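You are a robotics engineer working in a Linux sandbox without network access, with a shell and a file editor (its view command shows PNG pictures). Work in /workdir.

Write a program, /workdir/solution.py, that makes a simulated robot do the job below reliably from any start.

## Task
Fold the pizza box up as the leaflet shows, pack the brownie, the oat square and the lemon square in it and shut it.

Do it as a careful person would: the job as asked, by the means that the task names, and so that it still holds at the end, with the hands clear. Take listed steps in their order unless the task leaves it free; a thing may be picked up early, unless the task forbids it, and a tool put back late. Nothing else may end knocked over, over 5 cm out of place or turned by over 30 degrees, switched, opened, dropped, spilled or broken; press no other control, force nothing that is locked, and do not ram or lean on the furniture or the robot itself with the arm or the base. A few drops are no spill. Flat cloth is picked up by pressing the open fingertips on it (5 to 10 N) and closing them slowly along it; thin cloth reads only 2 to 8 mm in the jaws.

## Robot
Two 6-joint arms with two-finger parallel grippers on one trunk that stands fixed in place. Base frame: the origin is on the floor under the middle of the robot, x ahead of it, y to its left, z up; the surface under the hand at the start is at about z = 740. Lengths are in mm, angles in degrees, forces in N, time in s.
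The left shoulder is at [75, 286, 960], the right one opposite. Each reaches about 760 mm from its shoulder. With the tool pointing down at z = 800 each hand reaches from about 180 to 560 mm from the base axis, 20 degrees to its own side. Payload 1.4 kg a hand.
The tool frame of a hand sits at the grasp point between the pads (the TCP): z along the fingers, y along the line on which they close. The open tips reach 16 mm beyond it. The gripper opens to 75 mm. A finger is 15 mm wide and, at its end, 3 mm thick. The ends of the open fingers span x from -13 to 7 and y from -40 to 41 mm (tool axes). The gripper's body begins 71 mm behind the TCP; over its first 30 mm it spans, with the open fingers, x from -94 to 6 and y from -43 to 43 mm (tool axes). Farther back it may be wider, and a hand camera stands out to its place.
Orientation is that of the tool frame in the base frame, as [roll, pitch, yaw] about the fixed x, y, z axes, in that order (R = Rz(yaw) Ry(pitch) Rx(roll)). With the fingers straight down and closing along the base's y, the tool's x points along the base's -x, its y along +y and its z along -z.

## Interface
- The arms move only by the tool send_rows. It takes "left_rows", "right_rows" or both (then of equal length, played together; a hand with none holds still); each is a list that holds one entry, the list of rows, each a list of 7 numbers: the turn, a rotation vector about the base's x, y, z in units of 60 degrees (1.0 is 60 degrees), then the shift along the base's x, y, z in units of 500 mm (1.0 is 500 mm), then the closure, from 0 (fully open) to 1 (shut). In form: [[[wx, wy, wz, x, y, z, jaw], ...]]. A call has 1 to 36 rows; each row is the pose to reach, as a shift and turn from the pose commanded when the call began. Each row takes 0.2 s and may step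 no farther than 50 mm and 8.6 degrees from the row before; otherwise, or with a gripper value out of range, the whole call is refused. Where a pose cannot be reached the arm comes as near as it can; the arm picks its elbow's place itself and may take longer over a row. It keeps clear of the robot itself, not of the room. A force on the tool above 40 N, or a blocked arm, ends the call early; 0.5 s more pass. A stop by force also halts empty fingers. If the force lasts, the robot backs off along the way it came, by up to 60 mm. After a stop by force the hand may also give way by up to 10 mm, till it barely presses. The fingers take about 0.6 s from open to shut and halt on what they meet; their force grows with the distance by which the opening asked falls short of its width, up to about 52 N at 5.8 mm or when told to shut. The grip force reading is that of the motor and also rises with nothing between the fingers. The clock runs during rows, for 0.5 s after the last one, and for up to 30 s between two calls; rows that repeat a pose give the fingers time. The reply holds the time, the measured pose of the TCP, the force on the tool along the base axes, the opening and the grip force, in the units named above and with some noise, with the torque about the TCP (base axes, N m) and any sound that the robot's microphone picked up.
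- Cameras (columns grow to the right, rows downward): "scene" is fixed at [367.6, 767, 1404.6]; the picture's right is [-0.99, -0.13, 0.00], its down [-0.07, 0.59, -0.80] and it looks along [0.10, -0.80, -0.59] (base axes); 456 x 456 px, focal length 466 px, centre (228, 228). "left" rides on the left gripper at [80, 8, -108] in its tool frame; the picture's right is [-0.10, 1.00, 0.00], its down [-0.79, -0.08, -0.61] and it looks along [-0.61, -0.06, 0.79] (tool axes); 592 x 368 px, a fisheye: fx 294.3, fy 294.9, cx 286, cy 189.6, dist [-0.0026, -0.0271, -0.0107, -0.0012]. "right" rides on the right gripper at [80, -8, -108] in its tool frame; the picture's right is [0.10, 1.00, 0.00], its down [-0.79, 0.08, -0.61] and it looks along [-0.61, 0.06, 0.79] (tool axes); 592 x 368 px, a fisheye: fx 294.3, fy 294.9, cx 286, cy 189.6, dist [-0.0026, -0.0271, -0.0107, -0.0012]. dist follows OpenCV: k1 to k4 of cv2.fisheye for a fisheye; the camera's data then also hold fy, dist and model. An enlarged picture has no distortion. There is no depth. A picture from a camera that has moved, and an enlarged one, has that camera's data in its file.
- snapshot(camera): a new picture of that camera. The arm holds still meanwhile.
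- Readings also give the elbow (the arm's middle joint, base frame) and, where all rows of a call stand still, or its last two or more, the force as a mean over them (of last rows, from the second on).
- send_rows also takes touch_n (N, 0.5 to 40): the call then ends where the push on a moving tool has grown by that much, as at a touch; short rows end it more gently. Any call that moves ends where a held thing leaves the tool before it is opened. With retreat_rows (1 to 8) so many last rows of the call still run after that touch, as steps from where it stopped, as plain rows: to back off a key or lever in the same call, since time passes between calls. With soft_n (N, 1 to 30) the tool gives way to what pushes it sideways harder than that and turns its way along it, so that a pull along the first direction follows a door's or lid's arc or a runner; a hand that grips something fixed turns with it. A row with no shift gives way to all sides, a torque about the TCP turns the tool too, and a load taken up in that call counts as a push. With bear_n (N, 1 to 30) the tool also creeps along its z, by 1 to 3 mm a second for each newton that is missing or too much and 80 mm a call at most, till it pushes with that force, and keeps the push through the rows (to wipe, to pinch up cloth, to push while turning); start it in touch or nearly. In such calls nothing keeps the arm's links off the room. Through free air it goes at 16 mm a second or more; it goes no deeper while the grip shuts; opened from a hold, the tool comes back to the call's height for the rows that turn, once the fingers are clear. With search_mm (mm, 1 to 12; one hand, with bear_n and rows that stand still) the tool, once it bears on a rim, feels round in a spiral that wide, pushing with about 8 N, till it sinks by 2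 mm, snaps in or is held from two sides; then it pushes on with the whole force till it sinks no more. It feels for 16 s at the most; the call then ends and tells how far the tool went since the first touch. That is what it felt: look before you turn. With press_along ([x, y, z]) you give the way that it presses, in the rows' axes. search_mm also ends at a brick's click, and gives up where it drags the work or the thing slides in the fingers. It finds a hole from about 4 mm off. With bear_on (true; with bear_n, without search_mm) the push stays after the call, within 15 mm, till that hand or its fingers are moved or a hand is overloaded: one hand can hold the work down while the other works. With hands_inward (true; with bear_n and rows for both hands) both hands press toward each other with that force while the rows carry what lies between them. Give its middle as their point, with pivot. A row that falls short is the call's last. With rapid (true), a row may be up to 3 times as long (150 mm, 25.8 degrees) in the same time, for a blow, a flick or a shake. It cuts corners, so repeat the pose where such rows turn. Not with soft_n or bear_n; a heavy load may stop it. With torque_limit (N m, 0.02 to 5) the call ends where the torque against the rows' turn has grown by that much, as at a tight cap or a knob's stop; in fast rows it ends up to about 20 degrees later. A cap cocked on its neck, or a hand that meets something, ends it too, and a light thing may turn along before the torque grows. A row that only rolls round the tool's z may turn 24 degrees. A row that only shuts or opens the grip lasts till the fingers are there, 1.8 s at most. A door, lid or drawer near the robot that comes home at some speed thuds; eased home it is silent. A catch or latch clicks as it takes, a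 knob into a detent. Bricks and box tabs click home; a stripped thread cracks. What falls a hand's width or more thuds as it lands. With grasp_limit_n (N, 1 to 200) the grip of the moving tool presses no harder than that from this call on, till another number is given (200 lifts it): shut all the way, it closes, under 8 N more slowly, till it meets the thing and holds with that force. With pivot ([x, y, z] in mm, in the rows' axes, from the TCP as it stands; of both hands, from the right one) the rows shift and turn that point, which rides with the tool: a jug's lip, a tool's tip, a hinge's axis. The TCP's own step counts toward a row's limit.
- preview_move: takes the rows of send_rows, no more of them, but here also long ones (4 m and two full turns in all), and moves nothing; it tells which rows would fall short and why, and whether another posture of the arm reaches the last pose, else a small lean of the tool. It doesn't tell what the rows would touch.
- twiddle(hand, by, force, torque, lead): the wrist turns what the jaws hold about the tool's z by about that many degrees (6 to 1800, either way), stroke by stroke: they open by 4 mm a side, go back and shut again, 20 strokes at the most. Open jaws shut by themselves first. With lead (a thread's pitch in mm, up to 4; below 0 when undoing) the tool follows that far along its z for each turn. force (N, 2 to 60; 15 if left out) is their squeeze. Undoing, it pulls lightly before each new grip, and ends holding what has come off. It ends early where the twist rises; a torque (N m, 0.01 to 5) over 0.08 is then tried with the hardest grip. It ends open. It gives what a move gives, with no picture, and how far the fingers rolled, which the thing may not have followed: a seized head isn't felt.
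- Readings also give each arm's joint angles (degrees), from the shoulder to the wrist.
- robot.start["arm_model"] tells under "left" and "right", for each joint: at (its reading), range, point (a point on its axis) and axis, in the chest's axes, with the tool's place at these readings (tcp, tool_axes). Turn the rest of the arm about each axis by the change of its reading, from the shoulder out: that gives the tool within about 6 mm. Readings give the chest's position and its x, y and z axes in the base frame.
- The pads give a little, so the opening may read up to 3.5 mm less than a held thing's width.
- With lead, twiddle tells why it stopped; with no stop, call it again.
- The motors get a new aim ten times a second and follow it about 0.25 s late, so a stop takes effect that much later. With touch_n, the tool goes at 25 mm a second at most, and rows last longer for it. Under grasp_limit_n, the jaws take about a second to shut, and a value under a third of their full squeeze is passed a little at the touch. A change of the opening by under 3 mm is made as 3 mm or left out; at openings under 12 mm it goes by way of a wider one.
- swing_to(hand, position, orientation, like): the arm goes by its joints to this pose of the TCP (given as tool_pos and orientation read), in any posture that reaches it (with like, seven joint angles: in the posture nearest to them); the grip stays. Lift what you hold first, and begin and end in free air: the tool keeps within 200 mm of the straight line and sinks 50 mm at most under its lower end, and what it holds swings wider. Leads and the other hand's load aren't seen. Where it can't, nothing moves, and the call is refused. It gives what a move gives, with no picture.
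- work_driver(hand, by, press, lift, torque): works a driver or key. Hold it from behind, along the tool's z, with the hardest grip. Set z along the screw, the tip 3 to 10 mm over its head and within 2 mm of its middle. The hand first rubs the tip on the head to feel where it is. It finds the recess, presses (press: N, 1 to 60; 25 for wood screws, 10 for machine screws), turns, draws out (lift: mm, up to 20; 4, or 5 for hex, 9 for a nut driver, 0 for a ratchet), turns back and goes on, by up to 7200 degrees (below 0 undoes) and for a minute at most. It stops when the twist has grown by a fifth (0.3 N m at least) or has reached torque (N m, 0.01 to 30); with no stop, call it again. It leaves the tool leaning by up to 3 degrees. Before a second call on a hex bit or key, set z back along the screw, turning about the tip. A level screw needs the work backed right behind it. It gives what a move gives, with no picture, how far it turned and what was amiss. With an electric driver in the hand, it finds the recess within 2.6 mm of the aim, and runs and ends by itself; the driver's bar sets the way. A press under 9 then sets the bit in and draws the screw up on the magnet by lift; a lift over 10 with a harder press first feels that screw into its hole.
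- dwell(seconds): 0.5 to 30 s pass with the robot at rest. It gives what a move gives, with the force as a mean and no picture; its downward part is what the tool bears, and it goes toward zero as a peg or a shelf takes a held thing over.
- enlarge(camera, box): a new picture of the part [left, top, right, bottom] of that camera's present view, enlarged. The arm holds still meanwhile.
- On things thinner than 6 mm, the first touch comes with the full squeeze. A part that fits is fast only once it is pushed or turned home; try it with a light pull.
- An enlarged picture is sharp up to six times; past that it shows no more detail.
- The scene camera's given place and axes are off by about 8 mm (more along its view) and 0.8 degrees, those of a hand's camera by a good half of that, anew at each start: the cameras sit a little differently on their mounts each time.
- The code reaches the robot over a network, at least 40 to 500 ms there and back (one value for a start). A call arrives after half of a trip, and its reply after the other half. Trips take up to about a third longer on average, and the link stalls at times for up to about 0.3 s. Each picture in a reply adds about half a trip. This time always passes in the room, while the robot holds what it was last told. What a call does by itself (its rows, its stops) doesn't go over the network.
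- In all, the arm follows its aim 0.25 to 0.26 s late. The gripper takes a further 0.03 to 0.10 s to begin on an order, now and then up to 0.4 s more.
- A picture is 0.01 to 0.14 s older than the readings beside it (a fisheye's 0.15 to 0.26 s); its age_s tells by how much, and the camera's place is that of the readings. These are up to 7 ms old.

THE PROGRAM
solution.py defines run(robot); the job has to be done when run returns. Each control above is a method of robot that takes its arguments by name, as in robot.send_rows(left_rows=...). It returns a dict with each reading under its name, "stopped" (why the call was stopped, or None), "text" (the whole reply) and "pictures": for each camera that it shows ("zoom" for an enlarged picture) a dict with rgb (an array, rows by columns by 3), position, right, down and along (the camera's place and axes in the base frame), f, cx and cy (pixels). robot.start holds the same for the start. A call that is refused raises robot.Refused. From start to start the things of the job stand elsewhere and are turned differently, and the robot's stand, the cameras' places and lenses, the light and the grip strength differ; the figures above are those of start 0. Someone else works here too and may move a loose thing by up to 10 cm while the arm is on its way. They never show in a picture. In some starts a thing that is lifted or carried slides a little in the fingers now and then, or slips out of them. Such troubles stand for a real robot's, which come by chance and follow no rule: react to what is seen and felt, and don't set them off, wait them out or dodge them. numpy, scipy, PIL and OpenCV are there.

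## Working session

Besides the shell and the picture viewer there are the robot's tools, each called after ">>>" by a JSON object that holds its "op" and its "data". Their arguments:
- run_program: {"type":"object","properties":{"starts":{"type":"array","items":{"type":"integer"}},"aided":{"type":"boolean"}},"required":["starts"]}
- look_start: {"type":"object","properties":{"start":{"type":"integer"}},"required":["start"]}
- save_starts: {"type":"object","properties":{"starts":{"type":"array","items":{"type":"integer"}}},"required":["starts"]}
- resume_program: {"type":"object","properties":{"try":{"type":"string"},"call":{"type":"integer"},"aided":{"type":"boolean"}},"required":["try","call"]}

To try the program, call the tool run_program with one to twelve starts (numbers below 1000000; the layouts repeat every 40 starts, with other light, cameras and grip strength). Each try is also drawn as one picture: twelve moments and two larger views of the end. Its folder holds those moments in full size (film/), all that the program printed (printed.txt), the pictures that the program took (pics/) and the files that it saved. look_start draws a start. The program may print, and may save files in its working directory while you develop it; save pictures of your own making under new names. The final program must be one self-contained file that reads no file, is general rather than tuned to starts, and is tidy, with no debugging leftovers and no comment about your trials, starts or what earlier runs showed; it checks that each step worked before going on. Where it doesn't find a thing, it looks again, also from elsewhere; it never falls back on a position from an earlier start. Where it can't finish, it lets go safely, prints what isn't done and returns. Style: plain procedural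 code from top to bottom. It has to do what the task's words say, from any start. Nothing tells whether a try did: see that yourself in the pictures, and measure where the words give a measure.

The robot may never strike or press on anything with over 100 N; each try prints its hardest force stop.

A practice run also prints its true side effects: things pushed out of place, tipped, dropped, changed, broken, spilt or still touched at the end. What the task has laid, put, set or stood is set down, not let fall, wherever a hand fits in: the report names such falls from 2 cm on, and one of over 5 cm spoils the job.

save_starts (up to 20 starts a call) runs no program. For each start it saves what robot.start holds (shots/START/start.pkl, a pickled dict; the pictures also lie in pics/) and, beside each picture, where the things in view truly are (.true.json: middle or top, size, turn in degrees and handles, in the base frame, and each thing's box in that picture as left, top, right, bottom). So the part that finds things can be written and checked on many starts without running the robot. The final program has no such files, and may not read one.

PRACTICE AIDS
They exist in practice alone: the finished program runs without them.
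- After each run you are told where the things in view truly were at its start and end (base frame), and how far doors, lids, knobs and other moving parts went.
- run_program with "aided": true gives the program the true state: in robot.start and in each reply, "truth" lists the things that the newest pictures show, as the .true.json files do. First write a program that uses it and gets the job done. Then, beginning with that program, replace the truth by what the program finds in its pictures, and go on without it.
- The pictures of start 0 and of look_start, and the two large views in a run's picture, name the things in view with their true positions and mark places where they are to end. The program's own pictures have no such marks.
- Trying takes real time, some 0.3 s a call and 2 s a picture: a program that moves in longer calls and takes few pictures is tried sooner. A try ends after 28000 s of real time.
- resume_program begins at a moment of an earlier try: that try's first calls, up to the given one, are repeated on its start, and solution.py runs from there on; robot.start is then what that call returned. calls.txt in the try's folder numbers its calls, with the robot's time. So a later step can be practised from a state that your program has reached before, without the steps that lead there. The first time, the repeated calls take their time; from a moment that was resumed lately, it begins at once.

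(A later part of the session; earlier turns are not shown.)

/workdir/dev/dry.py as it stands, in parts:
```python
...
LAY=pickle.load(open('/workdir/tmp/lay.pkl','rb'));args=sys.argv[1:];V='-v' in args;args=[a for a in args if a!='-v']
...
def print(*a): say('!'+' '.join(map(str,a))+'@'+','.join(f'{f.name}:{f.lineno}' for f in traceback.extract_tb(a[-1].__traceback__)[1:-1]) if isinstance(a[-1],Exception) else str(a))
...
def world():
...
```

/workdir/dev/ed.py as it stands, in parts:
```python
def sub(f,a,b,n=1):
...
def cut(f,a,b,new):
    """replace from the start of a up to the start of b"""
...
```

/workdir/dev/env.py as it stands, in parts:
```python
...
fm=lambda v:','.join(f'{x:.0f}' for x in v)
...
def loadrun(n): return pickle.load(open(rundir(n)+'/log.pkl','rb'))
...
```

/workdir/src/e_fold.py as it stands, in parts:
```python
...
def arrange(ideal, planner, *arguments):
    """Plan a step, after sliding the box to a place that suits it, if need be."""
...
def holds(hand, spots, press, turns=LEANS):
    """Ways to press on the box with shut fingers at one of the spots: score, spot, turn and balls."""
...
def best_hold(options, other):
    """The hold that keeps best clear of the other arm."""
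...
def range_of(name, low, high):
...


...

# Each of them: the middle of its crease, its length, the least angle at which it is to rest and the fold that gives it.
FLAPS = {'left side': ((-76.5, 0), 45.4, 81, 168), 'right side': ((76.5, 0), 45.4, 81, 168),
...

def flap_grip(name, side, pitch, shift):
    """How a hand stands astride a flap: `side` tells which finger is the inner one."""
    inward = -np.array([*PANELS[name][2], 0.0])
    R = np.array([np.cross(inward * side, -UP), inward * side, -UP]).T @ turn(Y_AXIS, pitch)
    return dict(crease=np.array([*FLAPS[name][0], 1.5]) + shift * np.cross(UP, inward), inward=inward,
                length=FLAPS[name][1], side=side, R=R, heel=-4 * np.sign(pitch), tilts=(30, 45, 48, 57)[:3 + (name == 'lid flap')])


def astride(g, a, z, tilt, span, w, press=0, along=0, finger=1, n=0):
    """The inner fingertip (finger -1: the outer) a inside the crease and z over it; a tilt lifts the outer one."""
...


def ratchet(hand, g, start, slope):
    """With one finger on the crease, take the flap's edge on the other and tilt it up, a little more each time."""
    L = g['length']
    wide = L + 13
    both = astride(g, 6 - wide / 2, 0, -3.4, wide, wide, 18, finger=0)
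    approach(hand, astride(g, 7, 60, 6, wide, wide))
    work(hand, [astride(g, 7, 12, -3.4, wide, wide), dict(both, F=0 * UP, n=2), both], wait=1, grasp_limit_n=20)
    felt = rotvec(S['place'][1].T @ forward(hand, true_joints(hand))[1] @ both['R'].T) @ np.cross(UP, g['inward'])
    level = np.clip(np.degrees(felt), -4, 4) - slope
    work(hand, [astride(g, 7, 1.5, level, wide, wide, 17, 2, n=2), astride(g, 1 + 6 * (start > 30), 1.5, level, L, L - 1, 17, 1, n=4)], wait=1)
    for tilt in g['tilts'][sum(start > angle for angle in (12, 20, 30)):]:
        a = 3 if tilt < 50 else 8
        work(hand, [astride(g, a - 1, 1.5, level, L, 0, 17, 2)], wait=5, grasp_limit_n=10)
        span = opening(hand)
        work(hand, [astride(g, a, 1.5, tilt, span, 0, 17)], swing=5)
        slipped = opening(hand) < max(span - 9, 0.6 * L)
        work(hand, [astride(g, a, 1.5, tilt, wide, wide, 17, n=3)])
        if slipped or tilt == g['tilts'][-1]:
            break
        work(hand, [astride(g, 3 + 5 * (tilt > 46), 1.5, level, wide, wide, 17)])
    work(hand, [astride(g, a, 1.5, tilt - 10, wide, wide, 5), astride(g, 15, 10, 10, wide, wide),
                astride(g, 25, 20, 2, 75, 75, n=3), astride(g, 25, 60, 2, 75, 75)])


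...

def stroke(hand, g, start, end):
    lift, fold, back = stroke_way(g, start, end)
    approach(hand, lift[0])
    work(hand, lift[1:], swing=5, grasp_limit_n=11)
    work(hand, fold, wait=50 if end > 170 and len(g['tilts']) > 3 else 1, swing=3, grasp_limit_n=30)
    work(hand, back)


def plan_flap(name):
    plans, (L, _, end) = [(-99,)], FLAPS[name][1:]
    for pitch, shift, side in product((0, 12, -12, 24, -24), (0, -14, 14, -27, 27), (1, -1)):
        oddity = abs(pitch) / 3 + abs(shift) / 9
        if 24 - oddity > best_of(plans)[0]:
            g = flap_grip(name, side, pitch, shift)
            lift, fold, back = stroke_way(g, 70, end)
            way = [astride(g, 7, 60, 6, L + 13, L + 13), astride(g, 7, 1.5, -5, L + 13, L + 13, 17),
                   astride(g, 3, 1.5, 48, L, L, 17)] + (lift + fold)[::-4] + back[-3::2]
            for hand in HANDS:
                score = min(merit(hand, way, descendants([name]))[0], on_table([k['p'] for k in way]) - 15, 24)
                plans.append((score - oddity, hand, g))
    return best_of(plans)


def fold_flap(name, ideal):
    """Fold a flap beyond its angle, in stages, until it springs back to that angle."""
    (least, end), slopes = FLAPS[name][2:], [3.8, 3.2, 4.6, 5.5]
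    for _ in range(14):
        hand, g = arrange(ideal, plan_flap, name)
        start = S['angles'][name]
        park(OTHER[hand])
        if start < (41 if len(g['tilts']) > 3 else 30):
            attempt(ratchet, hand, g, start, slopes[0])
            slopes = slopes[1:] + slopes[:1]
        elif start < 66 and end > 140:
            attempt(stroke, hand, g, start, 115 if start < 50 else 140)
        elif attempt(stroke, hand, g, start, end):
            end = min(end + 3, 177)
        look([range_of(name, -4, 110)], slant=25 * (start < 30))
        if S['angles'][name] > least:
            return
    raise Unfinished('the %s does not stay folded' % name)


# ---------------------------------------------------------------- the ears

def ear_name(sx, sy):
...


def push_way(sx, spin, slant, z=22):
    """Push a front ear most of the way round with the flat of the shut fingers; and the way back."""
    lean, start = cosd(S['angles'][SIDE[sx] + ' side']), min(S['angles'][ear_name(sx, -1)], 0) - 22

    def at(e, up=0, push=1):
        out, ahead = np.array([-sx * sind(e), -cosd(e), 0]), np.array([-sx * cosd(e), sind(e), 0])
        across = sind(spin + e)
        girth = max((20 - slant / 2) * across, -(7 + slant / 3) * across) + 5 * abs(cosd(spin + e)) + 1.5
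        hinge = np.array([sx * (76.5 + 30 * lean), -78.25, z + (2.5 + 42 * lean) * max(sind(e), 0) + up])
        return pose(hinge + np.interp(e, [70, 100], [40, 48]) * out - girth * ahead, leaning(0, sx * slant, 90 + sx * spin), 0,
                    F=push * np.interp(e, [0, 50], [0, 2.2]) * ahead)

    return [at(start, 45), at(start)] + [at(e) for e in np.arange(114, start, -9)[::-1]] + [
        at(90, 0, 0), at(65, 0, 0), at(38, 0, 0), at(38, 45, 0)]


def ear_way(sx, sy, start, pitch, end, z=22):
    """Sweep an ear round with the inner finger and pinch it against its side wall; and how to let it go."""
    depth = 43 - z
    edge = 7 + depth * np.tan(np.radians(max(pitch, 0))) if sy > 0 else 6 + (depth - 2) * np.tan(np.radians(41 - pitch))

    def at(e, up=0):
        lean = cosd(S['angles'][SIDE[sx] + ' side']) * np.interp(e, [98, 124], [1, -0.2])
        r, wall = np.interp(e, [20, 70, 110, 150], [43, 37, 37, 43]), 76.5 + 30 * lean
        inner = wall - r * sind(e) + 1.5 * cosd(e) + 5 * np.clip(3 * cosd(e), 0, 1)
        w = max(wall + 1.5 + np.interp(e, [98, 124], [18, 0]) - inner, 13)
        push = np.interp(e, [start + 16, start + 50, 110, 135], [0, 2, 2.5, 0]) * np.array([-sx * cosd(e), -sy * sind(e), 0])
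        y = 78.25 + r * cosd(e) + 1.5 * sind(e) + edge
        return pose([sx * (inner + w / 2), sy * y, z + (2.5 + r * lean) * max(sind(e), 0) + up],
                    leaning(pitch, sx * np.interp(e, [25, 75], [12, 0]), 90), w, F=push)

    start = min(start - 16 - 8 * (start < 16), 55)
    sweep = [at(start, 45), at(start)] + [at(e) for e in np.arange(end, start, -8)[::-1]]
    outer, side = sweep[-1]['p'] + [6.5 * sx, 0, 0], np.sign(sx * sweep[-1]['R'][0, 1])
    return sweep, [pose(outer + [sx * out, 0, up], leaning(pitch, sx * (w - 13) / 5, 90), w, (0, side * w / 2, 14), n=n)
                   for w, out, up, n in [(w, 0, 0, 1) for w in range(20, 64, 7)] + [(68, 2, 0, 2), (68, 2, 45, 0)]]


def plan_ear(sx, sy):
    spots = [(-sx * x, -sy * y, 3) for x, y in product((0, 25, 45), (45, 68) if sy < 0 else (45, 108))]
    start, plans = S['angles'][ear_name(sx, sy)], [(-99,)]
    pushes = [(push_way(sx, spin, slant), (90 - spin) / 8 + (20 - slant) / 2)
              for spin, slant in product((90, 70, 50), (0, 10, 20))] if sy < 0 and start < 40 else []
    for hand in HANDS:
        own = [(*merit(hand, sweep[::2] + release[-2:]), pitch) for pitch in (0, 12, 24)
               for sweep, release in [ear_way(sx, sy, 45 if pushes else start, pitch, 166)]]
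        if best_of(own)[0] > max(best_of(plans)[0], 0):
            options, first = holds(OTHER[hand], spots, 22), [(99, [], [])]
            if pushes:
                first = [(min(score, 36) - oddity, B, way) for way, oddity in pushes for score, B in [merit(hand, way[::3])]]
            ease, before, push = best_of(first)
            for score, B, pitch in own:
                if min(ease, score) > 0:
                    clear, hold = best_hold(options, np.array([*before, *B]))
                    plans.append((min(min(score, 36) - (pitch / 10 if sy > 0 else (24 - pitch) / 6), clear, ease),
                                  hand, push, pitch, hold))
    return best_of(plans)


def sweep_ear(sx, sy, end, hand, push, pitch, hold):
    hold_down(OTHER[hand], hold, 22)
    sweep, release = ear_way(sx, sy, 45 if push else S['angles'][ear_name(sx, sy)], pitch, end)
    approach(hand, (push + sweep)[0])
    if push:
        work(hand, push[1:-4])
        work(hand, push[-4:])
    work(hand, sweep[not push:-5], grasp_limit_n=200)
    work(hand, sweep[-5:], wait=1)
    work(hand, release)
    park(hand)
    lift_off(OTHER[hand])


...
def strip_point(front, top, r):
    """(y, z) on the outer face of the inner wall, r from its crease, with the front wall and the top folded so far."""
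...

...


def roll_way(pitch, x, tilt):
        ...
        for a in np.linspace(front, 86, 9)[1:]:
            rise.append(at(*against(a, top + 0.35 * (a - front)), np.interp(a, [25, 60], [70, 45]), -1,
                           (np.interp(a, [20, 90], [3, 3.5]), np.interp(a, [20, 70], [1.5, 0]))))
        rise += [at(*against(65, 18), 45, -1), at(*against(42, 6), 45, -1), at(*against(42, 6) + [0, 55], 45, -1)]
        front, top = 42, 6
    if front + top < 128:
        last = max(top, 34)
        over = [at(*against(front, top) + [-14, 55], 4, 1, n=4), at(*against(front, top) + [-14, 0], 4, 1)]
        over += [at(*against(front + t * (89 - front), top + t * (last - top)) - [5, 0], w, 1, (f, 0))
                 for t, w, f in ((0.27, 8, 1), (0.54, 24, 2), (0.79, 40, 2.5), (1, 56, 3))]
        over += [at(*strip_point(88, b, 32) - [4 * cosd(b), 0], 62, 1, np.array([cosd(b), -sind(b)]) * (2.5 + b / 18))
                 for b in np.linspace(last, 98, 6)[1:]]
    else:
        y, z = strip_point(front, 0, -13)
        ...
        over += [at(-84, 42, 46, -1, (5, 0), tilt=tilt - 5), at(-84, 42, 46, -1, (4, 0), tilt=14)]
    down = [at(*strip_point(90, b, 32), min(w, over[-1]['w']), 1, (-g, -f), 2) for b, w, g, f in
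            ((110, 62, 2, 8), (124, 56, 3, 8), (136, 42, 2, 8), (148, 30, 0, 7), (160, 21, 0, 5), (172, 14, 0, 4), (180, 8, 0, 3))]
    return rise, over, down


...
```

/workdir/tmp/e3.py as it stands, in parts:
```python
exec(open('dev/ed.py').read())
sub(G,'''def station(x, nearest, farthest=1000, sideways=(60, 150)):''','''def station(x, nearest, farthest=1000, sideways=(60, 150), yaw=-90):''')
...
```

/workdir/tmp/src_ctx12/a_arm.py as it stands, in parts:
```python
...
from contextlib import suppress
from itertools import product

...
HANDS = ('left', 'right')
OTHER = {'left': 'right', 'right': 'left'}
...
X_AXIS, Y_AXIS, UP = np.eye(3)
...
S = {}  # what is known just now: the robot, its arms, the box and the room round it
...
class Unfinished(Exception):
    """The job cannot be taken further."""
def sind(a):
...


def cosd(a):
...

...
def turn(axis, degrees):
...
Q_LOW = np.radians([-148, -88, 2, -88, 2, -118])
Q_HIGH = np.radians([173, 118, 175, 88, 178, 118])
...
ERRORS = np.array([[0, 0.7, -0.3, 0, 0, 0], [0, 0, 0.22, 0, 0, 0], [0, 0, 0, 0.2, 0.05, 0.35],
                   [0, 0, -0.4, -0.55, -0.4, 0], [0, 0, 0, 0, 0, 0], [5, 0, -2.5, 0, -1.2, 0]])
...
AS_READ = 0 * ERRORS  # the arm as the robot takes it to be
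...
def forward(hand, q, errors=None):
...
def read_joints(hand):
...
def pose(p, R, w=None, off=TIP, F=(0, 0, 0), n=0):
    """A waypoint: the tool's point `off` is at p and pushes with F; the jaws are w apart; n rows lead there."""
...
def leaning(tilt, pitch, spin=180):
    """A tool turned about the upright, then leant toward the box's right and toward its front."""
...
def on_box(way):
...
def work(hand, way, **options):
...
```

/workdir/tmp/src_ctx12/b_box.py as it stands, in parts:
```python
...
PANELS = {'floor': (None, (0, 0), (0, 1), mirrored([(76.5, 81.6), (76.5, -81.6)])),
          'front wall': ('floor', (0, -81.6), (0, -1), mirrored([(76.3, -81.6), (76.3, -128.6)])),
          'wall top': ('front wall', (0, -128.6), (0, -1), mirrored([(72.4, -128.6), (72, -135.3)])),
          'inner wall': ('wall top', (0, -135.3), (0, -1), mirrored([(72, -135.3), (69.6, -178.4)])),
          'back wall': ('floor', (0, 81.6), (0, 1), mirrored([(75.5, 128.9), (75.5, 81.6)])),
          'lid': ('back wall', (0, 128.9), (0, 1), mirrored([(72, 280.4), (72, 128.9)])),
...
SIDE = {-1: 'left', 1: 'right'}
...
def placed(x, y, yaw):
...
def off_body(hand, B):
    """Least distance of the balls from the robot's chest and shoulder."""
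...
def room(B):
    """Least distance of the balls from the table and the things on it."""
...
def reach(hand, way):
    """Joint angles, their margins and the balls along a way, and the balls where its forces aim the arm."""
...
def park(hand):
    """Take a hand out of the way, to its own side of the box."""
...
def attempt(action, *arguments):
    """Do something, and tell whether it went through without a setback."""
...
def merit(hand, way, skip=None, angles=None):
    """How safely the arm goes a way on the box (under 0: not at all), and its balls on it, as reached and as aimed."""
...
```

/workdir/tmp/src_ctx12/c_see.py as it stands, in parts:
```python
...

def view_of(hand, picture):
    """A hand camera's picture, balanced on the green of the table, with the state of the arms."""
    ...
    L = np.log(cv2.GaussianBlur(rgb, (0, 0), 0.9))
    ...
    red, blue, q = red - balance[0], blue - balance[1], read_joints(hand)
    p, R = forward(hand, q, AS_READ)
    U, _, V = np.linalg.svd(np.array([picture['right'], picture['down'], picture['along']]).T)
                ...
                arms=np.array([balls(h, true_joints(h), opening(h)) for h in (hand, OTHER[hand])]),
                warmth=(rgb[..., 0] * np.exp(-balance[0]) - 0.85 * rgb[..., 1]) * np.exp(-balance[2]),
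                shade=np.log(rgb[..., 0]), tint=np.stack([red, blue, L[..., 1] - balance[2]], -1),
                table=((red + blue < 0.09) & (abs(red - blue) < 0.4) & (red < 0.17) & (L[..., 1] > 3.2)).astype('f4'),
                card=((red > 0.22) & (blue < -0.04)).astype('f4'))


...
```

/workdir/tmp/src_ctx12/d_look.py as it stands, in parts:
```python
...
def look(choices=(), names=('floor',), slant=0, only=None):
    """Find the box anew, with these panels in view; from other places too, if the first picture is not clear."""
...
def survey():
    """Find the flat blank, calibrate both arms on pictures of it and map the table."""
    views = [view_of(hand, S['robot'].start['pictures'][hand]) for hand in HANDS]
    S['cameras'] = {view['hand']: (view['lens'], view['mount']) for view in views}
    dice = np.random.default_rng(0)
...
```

View /workdir/tmp/a.png

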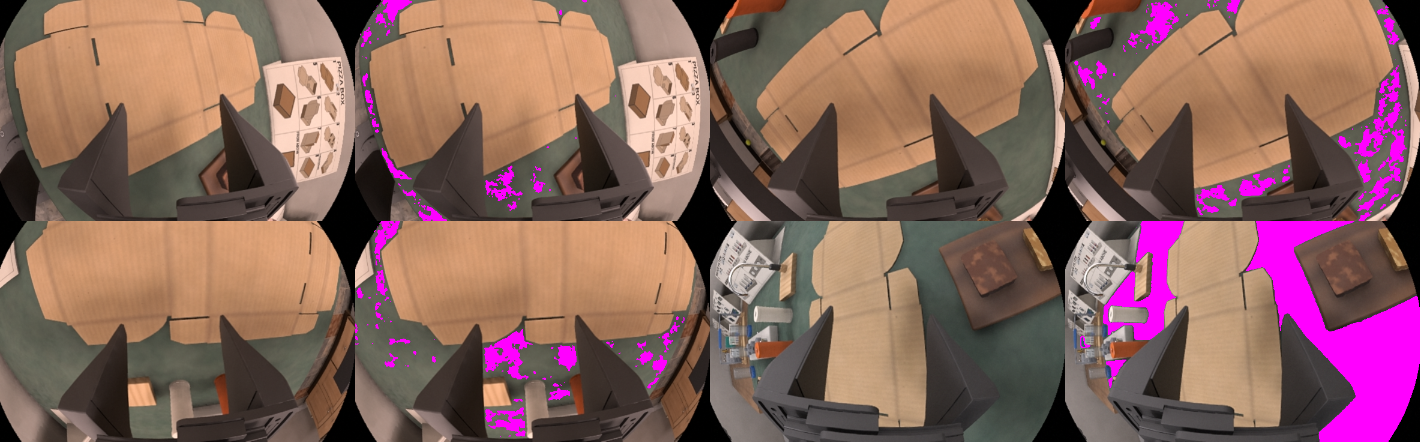

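```bash
cd /workdir; cat > tmp/t32.py <<'E'
exec(open('dev/env.py').read())
def logs(rgb):
    L=np.log(cv2.GaussianBlur(rgb.astype('f4'),(0,0),1.2)+6);return L[...,0]-L[...,1],L[...,2]-L[...,1],L[...,1]
def est(rgb,pc=6):
    r,b,l=logs(rgb);ok=(l>3.6)&(abs(r-b)<0.6);g=r+b
    m=ok&(g<np.percentile(g[ok],pc)+0.08)
    return np.array([np.median(r[m]),np.median(b[m]),np.median(l[m]),m.mean()])*100
for run in ('070_start21','070_start13','070_start2','061_start20'):
    L=loadrun(run)
    for h in HANDS:
        P=[cv2.imdecode(x[1]['pictures'][h]['rgb'],1) for x in L if x[0]=='snapshot' and h in x[1]['pictures']]
        E=np.array([est(p) for p in P]);s=run.split('start')[1]
        print(run,h,len(P),'start',fm(est(pickle.load(open(f'shots/{s}/start.pkl','rb'))['pictures'][h]['rgb'])),'pct',[fm(x) for x in np.percentile(E,[0,10,50,90,100],0)])
print([fm(est(pickle.load(open(f'shots/{s}/start.pkl','rb'))['pictures'][h]['rgb'])) for s in range(40) for h in HANDS])
E
timeout 200 python tmp/t32.py
```

```text
070_start21 left 10 start -1,-14,452,28 pct ['-1,-14,450,14', '-1,-14,458,19', '-1,-14,463,22', '-0,-14,470,26', '0,-14,470,27']
070_start21 right 11 start -11,-8,463,14 pct ['-12,-8,449,18', '-12,-8,455,21', '-12,-8,464,24', '-11,-8,472,30', '-11,-8,473,32']
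070_start13 left 105 start -10,-15,472,24 pct ['-11,-15,452,8', '-11,-15,458,10', '-10,-14,469,29', '-9,-14,482,39', '-4,-13,492,46']
070_start13 right 66 start -8,-15,457,24 pct ['-9,-16,426,12', '-8,-16,448,20', '-8,-15,466,26', '-7,-15,473,32', '-7,-15,475,33']
070_start2 left 96 start -19,-8,465,29 pct ['-20,-9,436,7', '-20,-9,450,20', '-19,-8,459,27', '-19,-8,468,32', '-18,-8,474,37']
070_start2 right 25 start -15,-8,455,14 pct ['-17,-9,434,8', '-17,-9,438,11', '-16,-9,454,18', '-15,-9,461,31', '-13,-8,469,35']
061_start20 left 104 start -15,-13,479,33 pct ['-15,-13,450,8', '-15,-12,479,17', '-15,-12,487,28', '-14,-12,496,36', '-11,-12,501,41']
061_start20 right 53 start -13,-11,482,32 pct ['-14,-12,453,12', '-14,-12,463,14', '-13,-11,472,29', '-12,-11,478,33', '-9,-11,484,45']
['-14,-15,466,22', '-7,-18,460,22', '-14,-9,457,31', '-14,-5,452,15', '-19,-8,465,29', '-15,-8,455,14', '-17,-7,449,28', '-15,-10,446,16', '-15,-9,464,28', '-9,-10,460,13', '-12,-14,471,30', '-11,-14,483,31', '-17,-10,470,26', '-17,-7,467,27', '-18,-8,459,29', '-19,-5,445,15', '-18,-6,457,27', '-12,-7,460,15', '-14,-14,463,30', '-12,-16,462,29', '-15,-11,490,27', '-19,-8,485,29', '-17,-8,485,30', '-12,-12,474,15', '-16,-13,469,34', '-20,-8,475,34', '-10,-15,472,24', '-8,-15,457,24', '-14,-11,473,30', '-15,-10,476,19', '-20,-6,465,30', '-16,-6,466,33', '-11,-14,461,26', '-14,-13,465,29', '-21,-4,483,30', '-21,-3,479,28', '-18,-6,477,25', '-16,-6,492,28', '-12,-13,454,28', '-11,-13,461,24', '-15,-13,479,33', '-13,-11,482,32', '-1,-14,452,28', '-11,-8,463,14', '-14,-7,467,29', '-9,-10,479,26', '-16,-12,467,28', '-18,-12,470,25', '-20,-4,461,26', '-21,-3,475,25', '-15,-8,460,28', '-12,-8,465,28', '-14,-9,472,22', '-15,-6,461,13', '-10,-15,459,26', '-9,-13,453,27', '-17,-10,484,28', '-15,-9,480,26',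 '-15,-6,441,27', '-15,-6,434,25', '-14,-12,461,28', '-14,-10,474,24', '-16,-12,496,31', '-12,-14,492,33', '-14,-9,467,26', '-12,-14,466,26', '-6,-19,498,32', '-9,-14,506,15', '-16,-15,469,25', '-13,-14,457,24', '-14,-13,471,26', '-14,-11,476,25', '-10,-13,463,30', '-11,-11,480,17', '-15,-9,454,29', '-14,-9,467,22', '-13,-14,482,28', '-15,-11,464,17', '-17,-10,486,29', '-17,-8,462,18']
```

```bash
cd /workdir; cp -r src tmp/src_ctx13; cat dev/ed.py; cat > tmp/e1.py <<'E'
exec(open('dev/ed.py').read())
cut(C,'def view_of(','    p, R = forward(hand, q, AS_READ)','''def colours(picture):
    """The smoothed picture, and the logarithms of red over green, blue over green and green."""
    rgb = cv2.GaussianBlur(picture['rgb'].astype('f4'), (0, 0), 0.8) + 6
    L = np.log(cv2.GaussianBlur(rgb, (0, 0), 0.9))
    return rgb, L - L[..., 1:2] * np.array([1, 0, 1], 'f4')


def table_colour(picture):
    """How a camera sees the table, which is the greenest thing in a picture of it."""
    tint = colours(picture)[1].reshape(-1, 3)
    tint = tint[(tint[:, 1] > 3.6) & (abs(tint[:, 0] - tint[:, 2]) < 0.6)]
    grey = tint[:, 0] + tint[:, 2]
    return np.median(tint[grey < np.percentile(grey, 6) + 0.08], 0)


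def view_of(hand, picture):
    """A hand camera's picture, balanced on the green of the table, with the state of the arms."""
    (rgb, tint), balance, q = colours(picture), S['balance'][hand], read_joints(hand)
    red, light, blue = np.moveaxis(tint - balance, 2, 0)
''')
sub(C,"np.exp(-balance[2]),","np.exp(-balance[1]),")
sub(C,"tint=np.stack([red, blue, L[..., 1] - balance[2]], -1),","tint=np.dstack([red, blue, light]),")
sub(C,"(L[..., 1] > 3.2)).astype","(light > -1.4)).astype")
sub(D,"    views = [view_of(hand, S['robot'].start['pictures'][hand]) for hand in HANDS]\n","""    pictures = S['robot'].start['pictures']
    S['balance'] = {hand: table_colour(pictures[hand]) for hand in HANDS}
    views = [view_of(hand, pictures[hand]) for hand in HANDS]
""")
cut(E,'# Each of them: the middle','def flap_grip','''# Each of them: the middle of its crease, its length, the least and the best angle for it to rest at, and its last fold.
FLAPS = {'left side': ((-76.5, 0), 45.4, 85, 87.5, 168), 'right side': ((76.5, 0), 45.4, 85, 87.5, 168),
         'left lid wing': ((-72, 215), 37.8, 48, 57, 115), 'right lid wing': ((72, 215), 37.8, 48, 57, 115),
         'lid flap': ((0, 280.4), 38.1, 89, 103, 173)}


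''')
sub(E,"""heel=-4 * np.sign(pitch), tilts=(30, 45, 48, 57)[:3 + (name == 'lid flap')])""","""heel=-4 * np.sign(pitch), soft='lid' in name)""")
sub(E,"def ratchet(hand, g, start, slope):","def ratchet(hand, g, start, slope, squeeze):")
sub(E,"    L = g['length']\n    wide = L + 13\n","    L, tilts = g['length'], (30, 45, 48, 57)[sum(start > angle for angle in (12, 20, 30)):3 + g['soft']]\n    wide = L + 13\n")
sub(E,"for tilt in g['tilts'][sum(start > angle for angle in (12, 20, 30)):]:","for tilt in tilts:")
sub(E,"wait=5, grasp_limit_n=10)","wait=5,\n             grasp_limit_n=squeeze * (6.5 if g['soft'] and start < 3 and tilt < 40 else 10))")
sub(E,"[astride(g, a, 1.5, tilt, span, 0, 17)]","[astride(g, a, 1.5, tilt, span, 0, 17, 2 * (tilt < 40))]")
sub(E,"tilt == g['tilts'][-1]","tilt == tilts[-1]")
sub(E,"def stroke(hand, g, start, end):","def stroke(hand, g, start, end, dwell=0):")
sub(E,"work(hand, lift[1:], swing=5, grasp_limit_n=11)","work(hand, lift[1:], swing=5, grasp_limit_n=8 if g['soft'] else 11)")
sub(E,"wait=50 if end > 170 and len(g['tilts']) > 3 else 1,","wait=1 + int(5 * dwell),")
sub(E,"(L, _, end) = [(-99,)]","(L, _, _, end) = [(-99,)]")
sub(E,"astride(g, 3, 1.5, 48, L, L, 17)]","astride(g, 5, 1.5, 48 + 7 * g['soft'], L, L, 17)]")
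cut(E,'def fold_flap','# ---------------------------------------------------------------- the ears','''def fold_flap(name, ideal):
    """Fold a flap beyond its angle, in stages, until it springs back to that angle. A fold that is held sets further."""
    (least, best, end), grips = FLAPS[name][2:], cycle([(3.8, 1), (3.2, 0.8), (4.6, 1), (3.8, 0.6), (5.2, 1.4)])
    for n in range(14):
        hand, g = arrange(ideal, plan_flap, name)
        start = S['angles'][name]
        park(OTHER[hand])
        if start < (30 if not g['soft'] else 47 if n % 3 else 41):
            attempt(ratchet, hand, g, start, *next(grips))
        elif start < 66 and end > 140:
            attempt(stroke, hand, g, start, 115 if start < 50 else 140)
        else:
            end += 2 * attempt(stroke, hand, g, start, min(end, 175), np.clip((best - max(start + 1.5, 84)) / 0.7, 0, 10))
        look([range_of(name, -4, 110)], slant=25 * (start < 30))
        if S['angles'][name] > least - max(n - 6, 0):
            return
    raise Unfinished('the %s does not stay folded' % name)


''')
sub(A,'from itertools import product','from itertools import cycle, product')
cut(E,'def push_way','def ear_way','''def push_way(sx, twist):
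    """Push a front ear square with the shut fingers, which turn along by `twist`; and the way back.

    The tips lead, low down and rising, so that the side wall is not pushed over and the ear's corner clears the creases.
    """
    lean, start = cosd(S['angles'][SIDE[sx] + ' side']), min(S['angles'][ear_name(sx, -1)], 0) - 22

    def at(e, up=0, push=1):
        out, ahead = np.array([-sx * sind(e), -cosd(e), 0]), np.array([-sx * cosd(e), sind(e), 0])
        spin = np.clip(e, 0, twist)
        skew = max(sind(e - spin), 0)
        R = turn(np.cross(ahead, UP), 12 + 28 * skew) @ leaning(0, 0, 90 - sx * spin)
        hinge = np.array([sx * (76.5 + 15 * lean), -78.25, np.interp(e, [0, 30, 105], [11, 14, 27]) + 42 * lean * max(sind(e), 0)])
        return pose(hinge + 44 * out - (5 + 4 * skew) * ahead + up * UP, R, 0,
                    F=push * np.interp(e, [0, 20, 100], [0, 1, 2.6]) * ahead)

    return [at(start, 55), at(start)] + [at(e) for e in np.arange(108, start, -9)[::-1]] + [
        at(85, 0, 0), at(60, 0, 0), at(35, 0, 0), at(35, 50, 0)]


''')
sub(E,"def ear_way(sx, sy, start, pitch, end, z=22):","def ear_way(sx, sy, start, pitch, end):")
sub(E,"""    depth = 43 - z
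    edge = 7 + depth * np.tan(np.radians(max(pitch, 0))) if sy > 0 else 6 + (depth - 2) * np.tan(np.radians(41 - pitch))

    def at(e, up=0):
""","""    def at(e, up=0):
        z = np.interp(e, [25, 100, 140], [13, 26, 23])
        edge = 7 + (43 - z) * np.tan(np.radians(pitch)) if sy > 0 else 6 + (41 - z) * np.tan(np.radians(41 - pitch))
""")
sub(E,"sy * y, z + (2.5 + r * lean) * max(sind(e), 0) + up]","sy * y, z + r * lean * max(sind(e), 0) + up]")
sub(E,"sweep = [at(start, 45), at(start)]","sweep = [at(start, 52), at(start)]")
sub(E,"product((0, 25, 45),","product((0, 20, 38),")
sub(E,"""[(push_way(sx, spin, slant), (90 - spin) / 8 + (20 - slant) / 2)
              for spin, slant in product((90, 70, 50), (0, 10, 20))] if sy""","""[(push_way(sx, twist), (90 - twist) / 8) for twist in (90, 72, 56, 40)] if sy""")
sub(E,"for pitch in (0, 12, 24)\n","for pitch in (0, 12, 24, 33)\n")
sub(E,"(24 - pitch) / 6)","(33 - pitch) / 5)")
sub(E,"front + t * (89 - front)","front + t * (81 - front)")
sub(E,"at(*strip_point(88, b, 32)","at(*strip_point(80, b, 32)")
sub(E,"""down = [at(*strip_point(90, b, 32), min(w, over[-1]['w']), 1, (-g, -f), 2) for b, w, g, f in
            ((110, 62, 2, 8),""","""down = [at(*strip_point(np.interp(b, [100, 148], [80 if front + top < 128 else 90, 90]), b, 32), min(w, over[-1]['w']),
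               1, (-g, -f), 2) for b, w, g, f in
            ((110, 62, 2, 8),""")
E
python tmp/e1.py && cat dev/dry.py | head -70; timeout 200 python tmp/t_pe.py 2>&1 | tail -20 | cut -c1-150
```

```text
def sub(f,a,b,n=1):
    s=open('/workdir/src/'+f).read(); assert s.count(a)>=1,(f,a); assert n==0 or s.count(a)==n,(f,a,s.count(a)); open('/workdir/src/'+f,'w').write(s.replace(a,b))
def cut(f,a,b,new):
    """replace from the start of a up to the start of b"""
    s=open('/workdir/src/'+f).read();i=s.index(a);j=s.index(b,i+1) if b else len(s);open('/workdir/src/'+f,'w').write(s[:i]+new+s[j:])
A,B,C,D,E,F,G,Z='a_arm.py b_box.py c_see.py d_look.py e_fold.py f_pack.py g_run.py z_dev.py'.split()
#!/usr/bin/env python3
# dry run of the whole job on layouts with an ideal robot: dry.py [-v] [first-last steps] layouts...
import os,sys,glob,pickle,time,traceback
os.environ['OMP_NUM_THREADS']=os.environ['OPENBLAS_NUM_THREADS']='1'
exec(''.join(open(f).read() for f in sorted(glob.glob('/workdir/src/[a-y]_*.py'))))
LAY=pickle.load(open('/workdir/tmp/lay.pkl','rb'));args=sys.argv[1:];V='-v' in args;args=[a for a in args if a!='-v']
fm=lambda v:','.join(f'{x:.0f}' for x in v)
def wrap(name):
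    def deco(f):
        old=globals()[name];globals()[name]=lambda *a,**k:f(old,*a,**k)
    return deco
OUT=[];T=[0];TAG=['']
def say(x): OUT.append(x)
def send(jobs,**k):
    for h,rows in jobs.items(): S[h].update(sent=rows[-1,:6],w=rows[-1,6]);T[0]+=(1+.2*len(rows))/len(jobs)
def true_joints(h): return S[h]['aim']
def fingertips(h): p,R=forward(h,S[h]['aim']);return p+R@TIP
def pushing(h): return np.zeros(3)
def opening(h): return dict(tip_tray=2.5,roll_over=9,sweep_lid=9,holding_cake=41,drag=2.5,ratchet=38).get(sys._getframe(1).f_code.co_name,S[h]['w'])
@wrap('follow')
def _(old,jobs,*a,**k):
    for h,(Q,W,push) in jobs.items():
        B=balls(h,Q,np.array(W,float));a_=apart(B,arm_now(OTHER[h])).min();r=min(room(B).min(),off_body(h,aimed_balls(h,Q,np.array(W,float),push)).min())
        who=[f.name for f in traceback.extract_stack()[2:] if f.name not in('_','<lambda>','attempt','move','work','move_hands')][-2:]
        if a_<12 or r<0: say(f"?{'.'.join(who)}:{h[0]} room{r:.0f} apart{a_:.0f}")
    old(jobs,*a,**k)
def snapshot(h): T[0]+=1
def locate(v,choices): return S['place'],S['angles'],1
def approach(h,k): travel(h,on_box([k])[0],wait=1)
def print(*a): say('!'+' '.join(map(str,a))+'@'+','.join(f'{f.name}:{f.lineno}' for f in traceback.extract_tb(a[-1].__traceback__)[1:-1]) if isinstance(a[-1],Exception) else str(a))
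def recover(): pass
def swing_true(h): pass
@wrap('ratchet')
def _(old,h,g,*a): old(h,g,*a);S['angles'][TAG[0]]=44
@wrap('stroke')
def _(old,h,g,a,b): old(h,g,a,b);S['angles'][TAG[0]]=.6*(b-16.5)
@wrap('sweep_ear')
def _(old,sx,sy,*a): old(sx,sy,*a);S['angles'][ear_name(sx,sy)]=87
@wrap('tip_tray')
def _(old,*a): old(*a);S['angles']['front wall']=15
@wrap('roll_over')
def _(old,*a): old(*a);S['angles'].update(LATCHED);S['clicks']+=2;S["clicks"]+=2
@wrap('drag')
def _(old,t): old(t);say('drag>'+fm(spot_of(S['place'])))
@wrap('arrange')
def _(old,ideal,planner,*a):
    if a and isinstance(a[0],str): TAG[0]=a[0]
    sc=[]
    def pl(*a):
        p=planner(*a);sc.append(p[0]);return p
    try: p=old(ideal,pl,*a)
    except Unfinished: say(f'{planner.__name__} best {max(sc):.0f} of {len(sc)}');raise
    sc.append(max(sc) if len(sc)>=60 else sc[-1])
    if V or len(sc)>5 or sc[-1]<10: say(f"{planner.__name__[5:]}{'' if not a or hasattr(a[0],'shape') else a}:{p[0][0] if isinstance(p[0],str) else 'b'}{sc[-1]:.0f}/n{len(sc)}")
    return p
@wrap('swing_lid')
def _(old,*a): old(*a);S['angles'].update({'back wall':87,'lid':71})
def cakes_in(v): return sorted([(np.array([*L[n]['centre'][:2],771.]),L[n]['yaw']) for n in('brownie','oat square','lemon square')],key=lambda c:norm(c[0]-S['place'][0]))[len(S['packed']):]
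def cake_at(*a): return True
def world():
    b=L['pizza box'];S['place']=placed(*b['centre'][:2],b['yaw']);x,y=GRID[...,0],GRID[...,1]
    if 'carbon cartridge' in L: c=np.array(L['carbon cartridge']['centre'][:2])
    else:
        n,k=[(n,k) for n,k in(('mineral cartridge',85),('sediment cartridge',170)) if n in L][0];c=np.array(L[n]['centre'][:2])-[k,0]
    S['edge']=e=c[0]-164;C=np.array([L[n]['centre'][:2] for n in('brownie','oat square','lemon square')]);u=np.linalg.svd(C-C.mean(0))[2][0];d=GRID[...,:2]-C.mean(0)
    board=(abs(d@u)<138)&(abs(d@[-u[1],u[0]])<58);cart=np.min([np.hypot(x-c[0]-k,y-c[1]) for k in(0,85,170)],0)<21
    tall=((x>e+560)&(y<c[1]-290))|((x>e+390)&(abs(y-c[1])<50))
    S['things']=[(distances(board|cart|tall),772),(distances(cart|tall),845),(distances(tall),940),(distances(tall&(x>e+520)),1000)]
first,last=map(int,args.pop(0).split('-')) if '-' in args[0] else (1,9)
for s in map(int,args):
  tuck 255,175,-90 13  | 74,26,17,10 | 31,26,17,10
  tuck 240,220,-90 13  | 76,26,17,10 | 76,26,17,10
  tuck 255,130,-90 12  | 54,26,17,10 | -22,26,17,10
39 edge 175 x 400
  100,-111 25 -33 34 -99
  100,-99 9 4 31 -99
  100,-87 -0 -99 36 -99
  100,-75 -99 -99 35 -99
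  145,-111 23 -37 34 -99
  145,-99 9 2 33 -99
  145,-87 -1 9 36 6
  145,-75 -99 -99 36 10
  190,-111 17 -35 34 6
  190,-99 9 -60 34 13
  190,-87 -4 -68 36 10
  190,-75 -99 -61 36 16
  tuck 255,175,-78 13  | 54,26,17,10 | 59,26,17,10
  tuck 255,175,-90 13  | 74,26,17,10 | 31,26,17,10
  tuck 240,220,-90 13  | 76,26,17,10 | 76,26,17,10
  tuck 255,130,-90 12  | 54,26,17,10 | -22,26,17,10
```

```bash
cd /workdir; sed -i 's/def _(old,h,g,a,b): old(h,g,a,b);S\[.angles.\]\[TAG\[0\]\]=.6\*(b-16.5)/def _(old,h,g,a,b,*c): old(h,g,a,b,*c);S["angles"][TAG[0]]=.6*(b-16.5)/' dev/dry.py; cat > tmp/t33.py <<'E'
import sys;sys.argv=['x','2-2']
exec(open('dev/dry.py').read())
W=sys.stdout.write
for s in (39,):
    L=LAY[s];st=pickle.load(open(f'/workdir/shots/{s}/start.pkl','rb'))
    S.clear();S.update(reply=st,errors={h:ERRORS for h in HANDS},margin=6,clicks=0,angles={n:0 for n in PANELS});world()
    S['angles'].update({'left side':87,'right side':87})
    for x,y,yaw in ((400,100,-99),(400,100,-87),(365,100,-99),(430,100,-99)):
        S['place']=placed(x,y,yaw);W(f'{x},{y},{yaw}\n')
        for sx,hand in product((-1,1),HANDS):
            o=f'  sx{sx} {hand}'
            for tw in (90,72,56,40):
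                way=on_box(push_way(sx,tw)[::3]);Q,m,B,A=reach(hand,way)
                sc,BB=merit(hand,push_way(sx,tw)[::3])
                cl=best_hold(holds(OTHER[hand],[(-sx*x,y,3) for x,y in product((0,20,38),(45,68))],22),BB)[0]
                o+=f' | {tw}: m{m.min():.0f}j{np.minimum(Q-Q_LOW,Q_HIGH-Q).min(0).argmin()+1} r{room(B).min():.0f} b{off_body(hand,A).min():.0f} h{cl:.0f}'
            o+=' sweep '+' '.join(f"{merit(hand,sw[::2]+rl[-2:])[0]:.0f}" for p in (0,12,24,33) for sw,rl in [ear_way(sx,-1,45,p,166)])
            W(o+'\n')
E
timeout 200 python tmp/t33.py 2>&1 | tail -24 | cut -c1-170
```

```text
400,100,-99
  sx-1 left | 90: m11j6 r42 b15 h38 | 72: m26j3 r42 b15 h38 | 56: m23j3 r42 b15 h38 | 40: m21j3 r42 b0 h38 sweep 14 -40 -56 -56
  sx-1 right | 90: m-53j4 r37 b3 h-99 | 72: m-53j4 r37 b3 h-99 | 56: m-53j4 r37 b3 h-99 | 40: m-53j4 r37 b-11 h-99 sweep -171 -152 -135 -126
  sx1 left | 90: m25j4 r24 b5 h-41 | 72: m25j4 r24 b5 h-41 | 56: m25j4 r24 b5 h-41 | 40: m25j4 r24 b-5 h-41 sweep 11 -33 -56 -56
  sx1 right | 90: m-41j6 r24 b7 h-99 | 72: m-25j6 r24 b7 h-99 | 56: m-10j6 r24 b7 h-99 | 40: m5j6 r24 b4 h38 sweep 13 -30 -56 -56
400,100,-87
  sx-1 left | 90: m-8j6 r42 b6 h-99 | 72: m8j6 r42 b6 h38 | 56: m23j6 r42 b6 h38 | 40: m20j3 r42 b-1 h38 sweep 4 -39 -56 -57
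  sx-1 right | 90: m-42j4 r38 b5 h-99 | 72: m-42j4 r38 b5 h-99 | 56: m-42j4 r38 b5 h-99 | 40: m-42j4 r38 b-4 h-99 sweep -145 -94 -46 -23
  sx1 left | 90: m19j4 r20 b10 h-57 | 72: m19j4 r20 b10 h-57 | 56: m19j4 r20 b10 h-57 | 40: m19j4 r20 b-8 h-57 sweep -4 -31 -56 -56
  sx1 right | 90: m-25j6 r20 b13 h-99 | 72: m-8j6 r20 b13 h-99 | 56: m7j6 r20 b13 h38 | 40: m22j6 r20 b1 h38 sweep -4 -33 -56 -56
365,100,-99
  sx-1 left | 90: m7j6 r42 b0 h38 | 72: m19j3 r42 b0 h38 | 56: m17j3 r42 b-9 h38 | 40: m14j3 r42 b-28 h38 sweep 4 -40 -56 -121
  sx-1 right | 90: m-45j4 r37 b5 h-99 | 72: m-45j4 r37 b5 h-99 | 56: m-45j4 r37 b-14 h-99 | 40: m-45j4 r37 b-28 h-99 sweep -143 -129 -117 -113
  sx1 left | 90: m28j4 r29 b3 h-28 | 72: m28j4 r29 b3 h-28 | 56: m28j4 r29 b1 h-28 | 40: m28j4 r29 b-24 h-28 sweep 12 -32 -56 -56
  sx1 right | 90: m-46j6 r29 b5 h-99 | 72: m-30j6 r29 b5 h-99 | 56: m-15j6 r29 b5 h-99 | 40: m-1j6 r29 b-21 h-99 sweep 15 -29 -56 -56
430,100,-99
  sx-1 left | 90: m14j6 r42 b41 h38 | 72: m31j6 r42 b41 h38 | 56: m29j3 r42 b41 h38 | 40: m27j3 r42 b28 h38 sweep 58 11 -18 -32
  sx-1 right | 90: m-60j4 r36 b8 h-99 | 72: m-60j4 r36 b8 h-99 | 56: m-60j4 r36 b8 h-99 | 40: m-60j4 r36 b7 h-99 sweep -204 -174 -153 -141
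  sx1 left | 90: m22j4 r9 b23 h-59 | 72: m22j4 r9 b23 h-59 | 56: m22j4 r9 b23 h-59 | 40: m22j4 r9 b23 h-59 sweep -1 -34 -56 -56
  sx1 right | 90: m-37j6 r9 b25 h-99 | 72: m-21j6 r9 b25 h-99 | 56: m-6j6 r9 b25 h-99 | 40: m9j6 r9 b25 h38 sweep -1 -31 -56 -56
```

```bash
cd /workdir; cat > tmp/e2.py <<'E'
exec(open('dev/ed.py').read())
sub(E,"""        spin = np.clip(e, 0, twist)
        skew = max(sind(e - spin), 0)
        R = turn(np.cross(ahead, UP), 12 + 28 * skew) @ leaning(0, 0, 90 - sx * spin)
""","""        spin = np.clip(e, min(twist, 45), twist)
        R = turn(np.cross(ahead, UP), 12 + 12 * max(sind(e - spin), 0)) @ leaning(0, 0, 90 - sx * spin)
""")
sub(E,"(5 + 4 * skew) * ahead","np.interp(e - spin, [-50, 0, 30, 60], [9, 5, 8, 13]) * ahead")
sub(E,"np.arange(108, start, -9)","np.arange(100, start, -9)")
sub(E,"at(85, 0, 0), at(60, 0, 0), at(35, 0, 0), at(35, 50, 0)]","at(80, 0, 0), at(55, 0, 0), at(30, 0, 0), at(30, 50, 0)]")
sub(E,"for twist in (90, 72, 56, 40)]","for twist in (80, 60, 48, 36)]")
sub(E,"(90 - twist) / 8","(80 - twist) / 10")
sub(E,"for pitch in (0, 12, 24, 33)\n","for pitch in (0, 10, 20)\n")
sub(E,"(33 - pitch) / 5)","(20 - pitch) / 8)")
sub(E,"45 if pushes else start","40 if pushes else start")
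sub(E,"45 if push else S","40 if push else S")
sub(E,"sy < 0 and start < 40","sy < 0 and start < 35")
E
python tmp/e2.py; sed -i 's/(90,72,56,40)/(80,60,48,36)/; s/(0,12,24,33)/(0,10)/; s/-1,45,p/-1,40,p/; s/product((-1,1),HANDS)/((-1,"left"),(1,"right"))/; s/(430,100,-99))/(430,100,-99),(400,70,-111),(400,130,-105))/' tmp/t33.py; timeout 200 python tmp/t33.py 2>&1 | tail -24 | cut -c1-170; timeout 200 python tmp/t_pe.py 2>&1 | grep -v tuck | cut -c1-150 | paste - - - -
```

```text
400,100,-99
  sx-1 left | 80: m21j6 r41 b27 h38 | 60: m31j3 r41 b27 h38 | 48: m31j3 r41 b27 h38 | 36: m30j3 r41 b12 h38 sweep 14 -31
  sx1 right | 80: m-30j6 r20 b27 h-99 | 60: m-10j6 r20 b27 h-99 | 48: m1j6 r20 b27 h38 | 36: m13j6 r20 b16 h38 sweep 13 -22
400,100,-87
  sx-1 left | 80: m3j6 r41 b23 h38 | 60: m22j6 r41 b23 h38 | 48: m29j3 r41 b23 h38 | 36: m29j3 r41 b11 h38 sweep 4 -31
  sx1 right | 80: m-14j6 r16 b28 h-99 | 60: m6j6 r16 b28 h38 | 48: m17j6 r16 b28 h38 | 36: m29j6 r16 b13 h38 sweep -4 -25
365,100,-99
  sx-1 left | 80: m17j6 r41 b8 h38 | 60: m24j3 r41 b8 h38 | 48: m23j3 r41 b-1 h38 | 36: m22j3 r41 b-17 h38 sweep 4 -32
  sx1 right | 80: m-35j6 r35 b13 h-99 | 60: m-15j6 r35 b13 h-99 | 48: m-3j6 r35 b10 h-99 | 36: m9j6 r32 b-9 h38 sweep 15 -21
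430,100,-99
  sx-1 left | 80: m24j6 r41 b53 h38 | 60: m38j3 r41 b53 h38 | 48: m37j3 r41 b53 h38 | 36: m36j3 r41 b40 h38 sweep 58 18
  sx1 right | 80: m-27j6 r10 b50 h-99 | 60: m-7j6 r10 b50 h-99 | 48: m5j6 r10 b50 h38 | 36: m17j6 r10 b40 h38 sweep -1 -23
400,70,-111
  sx-1 left | 80: m33j6 r41 b39 h37 | 60: m37j3 r41 b39 h37 | 48: m37j3 r41 b34 h37 | 36: m36j3 r41 b21 h33 sweep 65 27
  sx1 right | 80: m-43j6 r30 b32 h-99 | 60: m-23j6 r30 b32 h-99 | 48: m-12j6 r30 b32 h-99 | 36: m0j6 r27 b21 h38 sweep 4 -21
400,130,-105
  sx-1 left | 80: m31j3 r41 b32 h38 | 60: m30j3 r41 b32 h38 | 48: m30j3 r41 b30 h38 | 36: m29j3 r41 b15 h38 sweep 34 -8
  sx1 right | 80: m-40j6 r24 b30 h-99 | 60: m-20j6 r24 b30 h-99 | 48: m-8j6 r24 b30 h-99 | 36: m4j6 r22 b20 h38 sweep 17 -19
6 edge 125 x 365	  100,-111 13 -31 30 -99	  100,-99 4 -51 32 -99	  100,-87 5 2 36 15
  100,-75 7 -99 36 17	  145,-111 13 -25 30 -99	  145,-99 -99 -46 32 16	  145,-87 -99 5 29 16
  145,-75 5 10 35 1	  190,-111 13 -36 30 16	  190,-99 -99 -48 34 2	  190,-87 -99 8 18 2
  190,-75 -99 12 -99 6	39 edge 175 x 400	  100,-111 25 -33 34 -99	  100,-99 14 11 33 -99
  100,-87 4 -99 36 -99	  100,-75 6 -99 35 -99	  145,-111 27 -37 34 -99	  145,-99 13 16 34 -99
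  145,-87 3 13 36 -99	  145,-75 4 -99 36 -99	  190,-111 25 -35 34 5	  190,-99 14 5 35 14
  190,-87 -99 -65 36 13	  190,-75 3 -55 36 -99		
```

```bash
cd /workdir; cat > tmp/e3.py <<'E'
exec(open('dev/ed.py').read())
sub(E,"def push_way(sx, twist):","def push_way(sx, twist, slant):")
sub(E,"12 + 12 * max(sind(e - spin), 0))","12 + slant * max(sind(e - spin), 0))")
sub(E,"(push_way(sx, twist), (80 - twist) / 10) for twist in (80, 60, 48, 36)] if sy","(push_way(sx, twist, slant), (80 - twist) / 12 + (12 - slant) / 5)\n              for twist, slant in product((80, 60, 45, 32), (12, 0))] if sy")
E
python tmp/e3.py; timeout 200 python tmp/t_pe.py 2>&1 | grep -v tuck | cut -c1-150 | paste - - - -; cat tmp/t_cake.py; (timeout 900 python dev/dry.py 1-7 2 13 17 21 39 > tmp/dry1.txt 2>&1 &)
```

```text
6 edge 125 x 365	  100,-111 13 -31 30 -99	  100,-99 4 12 32 -99	  100,-87 5 8 36 15
  100,-75 7 -99 36 17	  145,-111 13 -25 30 -99	  145,-99 -99 14 32 16	  145,-87 -99 13 29 16
  145,-75 5 10 35 1	  190,-111 13 -36 30 16	  190,-99 -99 18 34 2	  190,-87 -99 16 18 2
  190,-75 -99 12 -99 6	39 edge 175 x 400	  100,-111 25 16 34 -99	  100,-99 14 11 33 -99
  100,-87 4 -99 36 -99	  100,-75 6 -99 35 -99	  145,-111 27 6 34 -99	  145,-99 13 16 34 -99
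  145,-87 3 13 36 -99	  145,-75 4 -99 36 -99	  190,-111 25 -35 34 5	  190,-99 14 5 35 14
  190,-87 -99 -65 36 13	  190,-75 3 -55 36 -99		
exec(open('/workdir/dev/env.py').read())
import json
from PIL import Image
CAKE=42
def squares(views, middle, radius, top, step=1.5):
    axis = np.arange(-radius, radius + 1, step)
    grid, half, found = np.dstack([*np.meshgrid(axis, axis, indexing='ij'), 0 * np.add.outer(axis, axis)]), round(CAKE / 2 / step), []
    for yaw in range(0, 90, 6):
        P, sides, count, inner = grid @ turn(UP, yaw).T + [*middle[:2], top], 0, 0.3, 0
        for view in views:
            U = project(view['lens'], camera(view), P)
            tint = cv2.remap(view['tint'] * np.float32(WT), U.astype('f4'), None, cv2.INTER_LINEAR)
            warm = cv2.blur(((tint[..., 0] > 0.24*WT[0]) & in_picture(U)).astype('f4'), (2*half-3,) * 2)
            parts = []
            for a, kernel in enumerate(((2 * half - 4, 1), (1, 2 * half - 4))):
                line = cv2.blur(tint, kernel)
                change = norm(np.roll(line, 1, a) - np.roll(line, -1, a))
                parts += [np.roll(change / (change + C0), s * half, a) for s in SIDE]
            seen = warm > 0.85
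            sides, count = sides + np.array(parts) * seen, count + in_picture(U)
        score = np.exp(np.log(sides / count + 0.02).mean(0))
        peaks = (score == cv2.dilate(score, np.ones((15, 15)))) & (score > 0.15)
        found += [(s, p, yaw) for s, p in zip(score[peaks], P[peaks])]
    best = []
    for square in sorted(found, key=lambda f: -f[0]):
        if all(norm(square[1] - other[1]) > 40 for other in best): best.append(square)
    return best
LAY=pickle.load(open('/workdir/tmp/lay.pkl','rb'))
WT=[2,1.5,1];C0=.12
S['errors']={h:ERRORS for h in HANDS}
for s in range(40):
    st=pickle.load(open(f'/workdir/shots/{s}/start.pkl','rb'));S['reply']=st
    for h in HANDS: take_over(h,75)
    v=view_of('right',st['pictures']['right']);T=LAY[s]
    C={n:np.array([*T[n]['centre'][:2],771]) for n in('brownie','oat square','lemon square') if n in T}
    eye=camera(v);vis={n:c for n,c in C.items() if in_picture(project(v['lens'],eye,c)) and not behind_arms(v['arms'],eye[0],c+np.array([[0,0,0],[20,20,0],[-20,20,0],[20,-20,0],[-20,-20,0.]])).any() and norm(c-eye[0])<430}
    if 'brownie' not in vis: continue
    F=squares([v],C['oat square'],200,771);o=''
    for sc,p,yaw in F[:5]:
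        n=min(C,key=lambda n:norm(C[n]-p));d=norm(C[n]-p)
        o+=f" {n[0] if d<25 else '-'}{sc:.2f}"+(f"({d:.0f},{(yaw-T[n]['yaw']+45)%90-45:.0f})" if d<25 else '')
    print(s,''.join(n[0] for n in vis),o)
```

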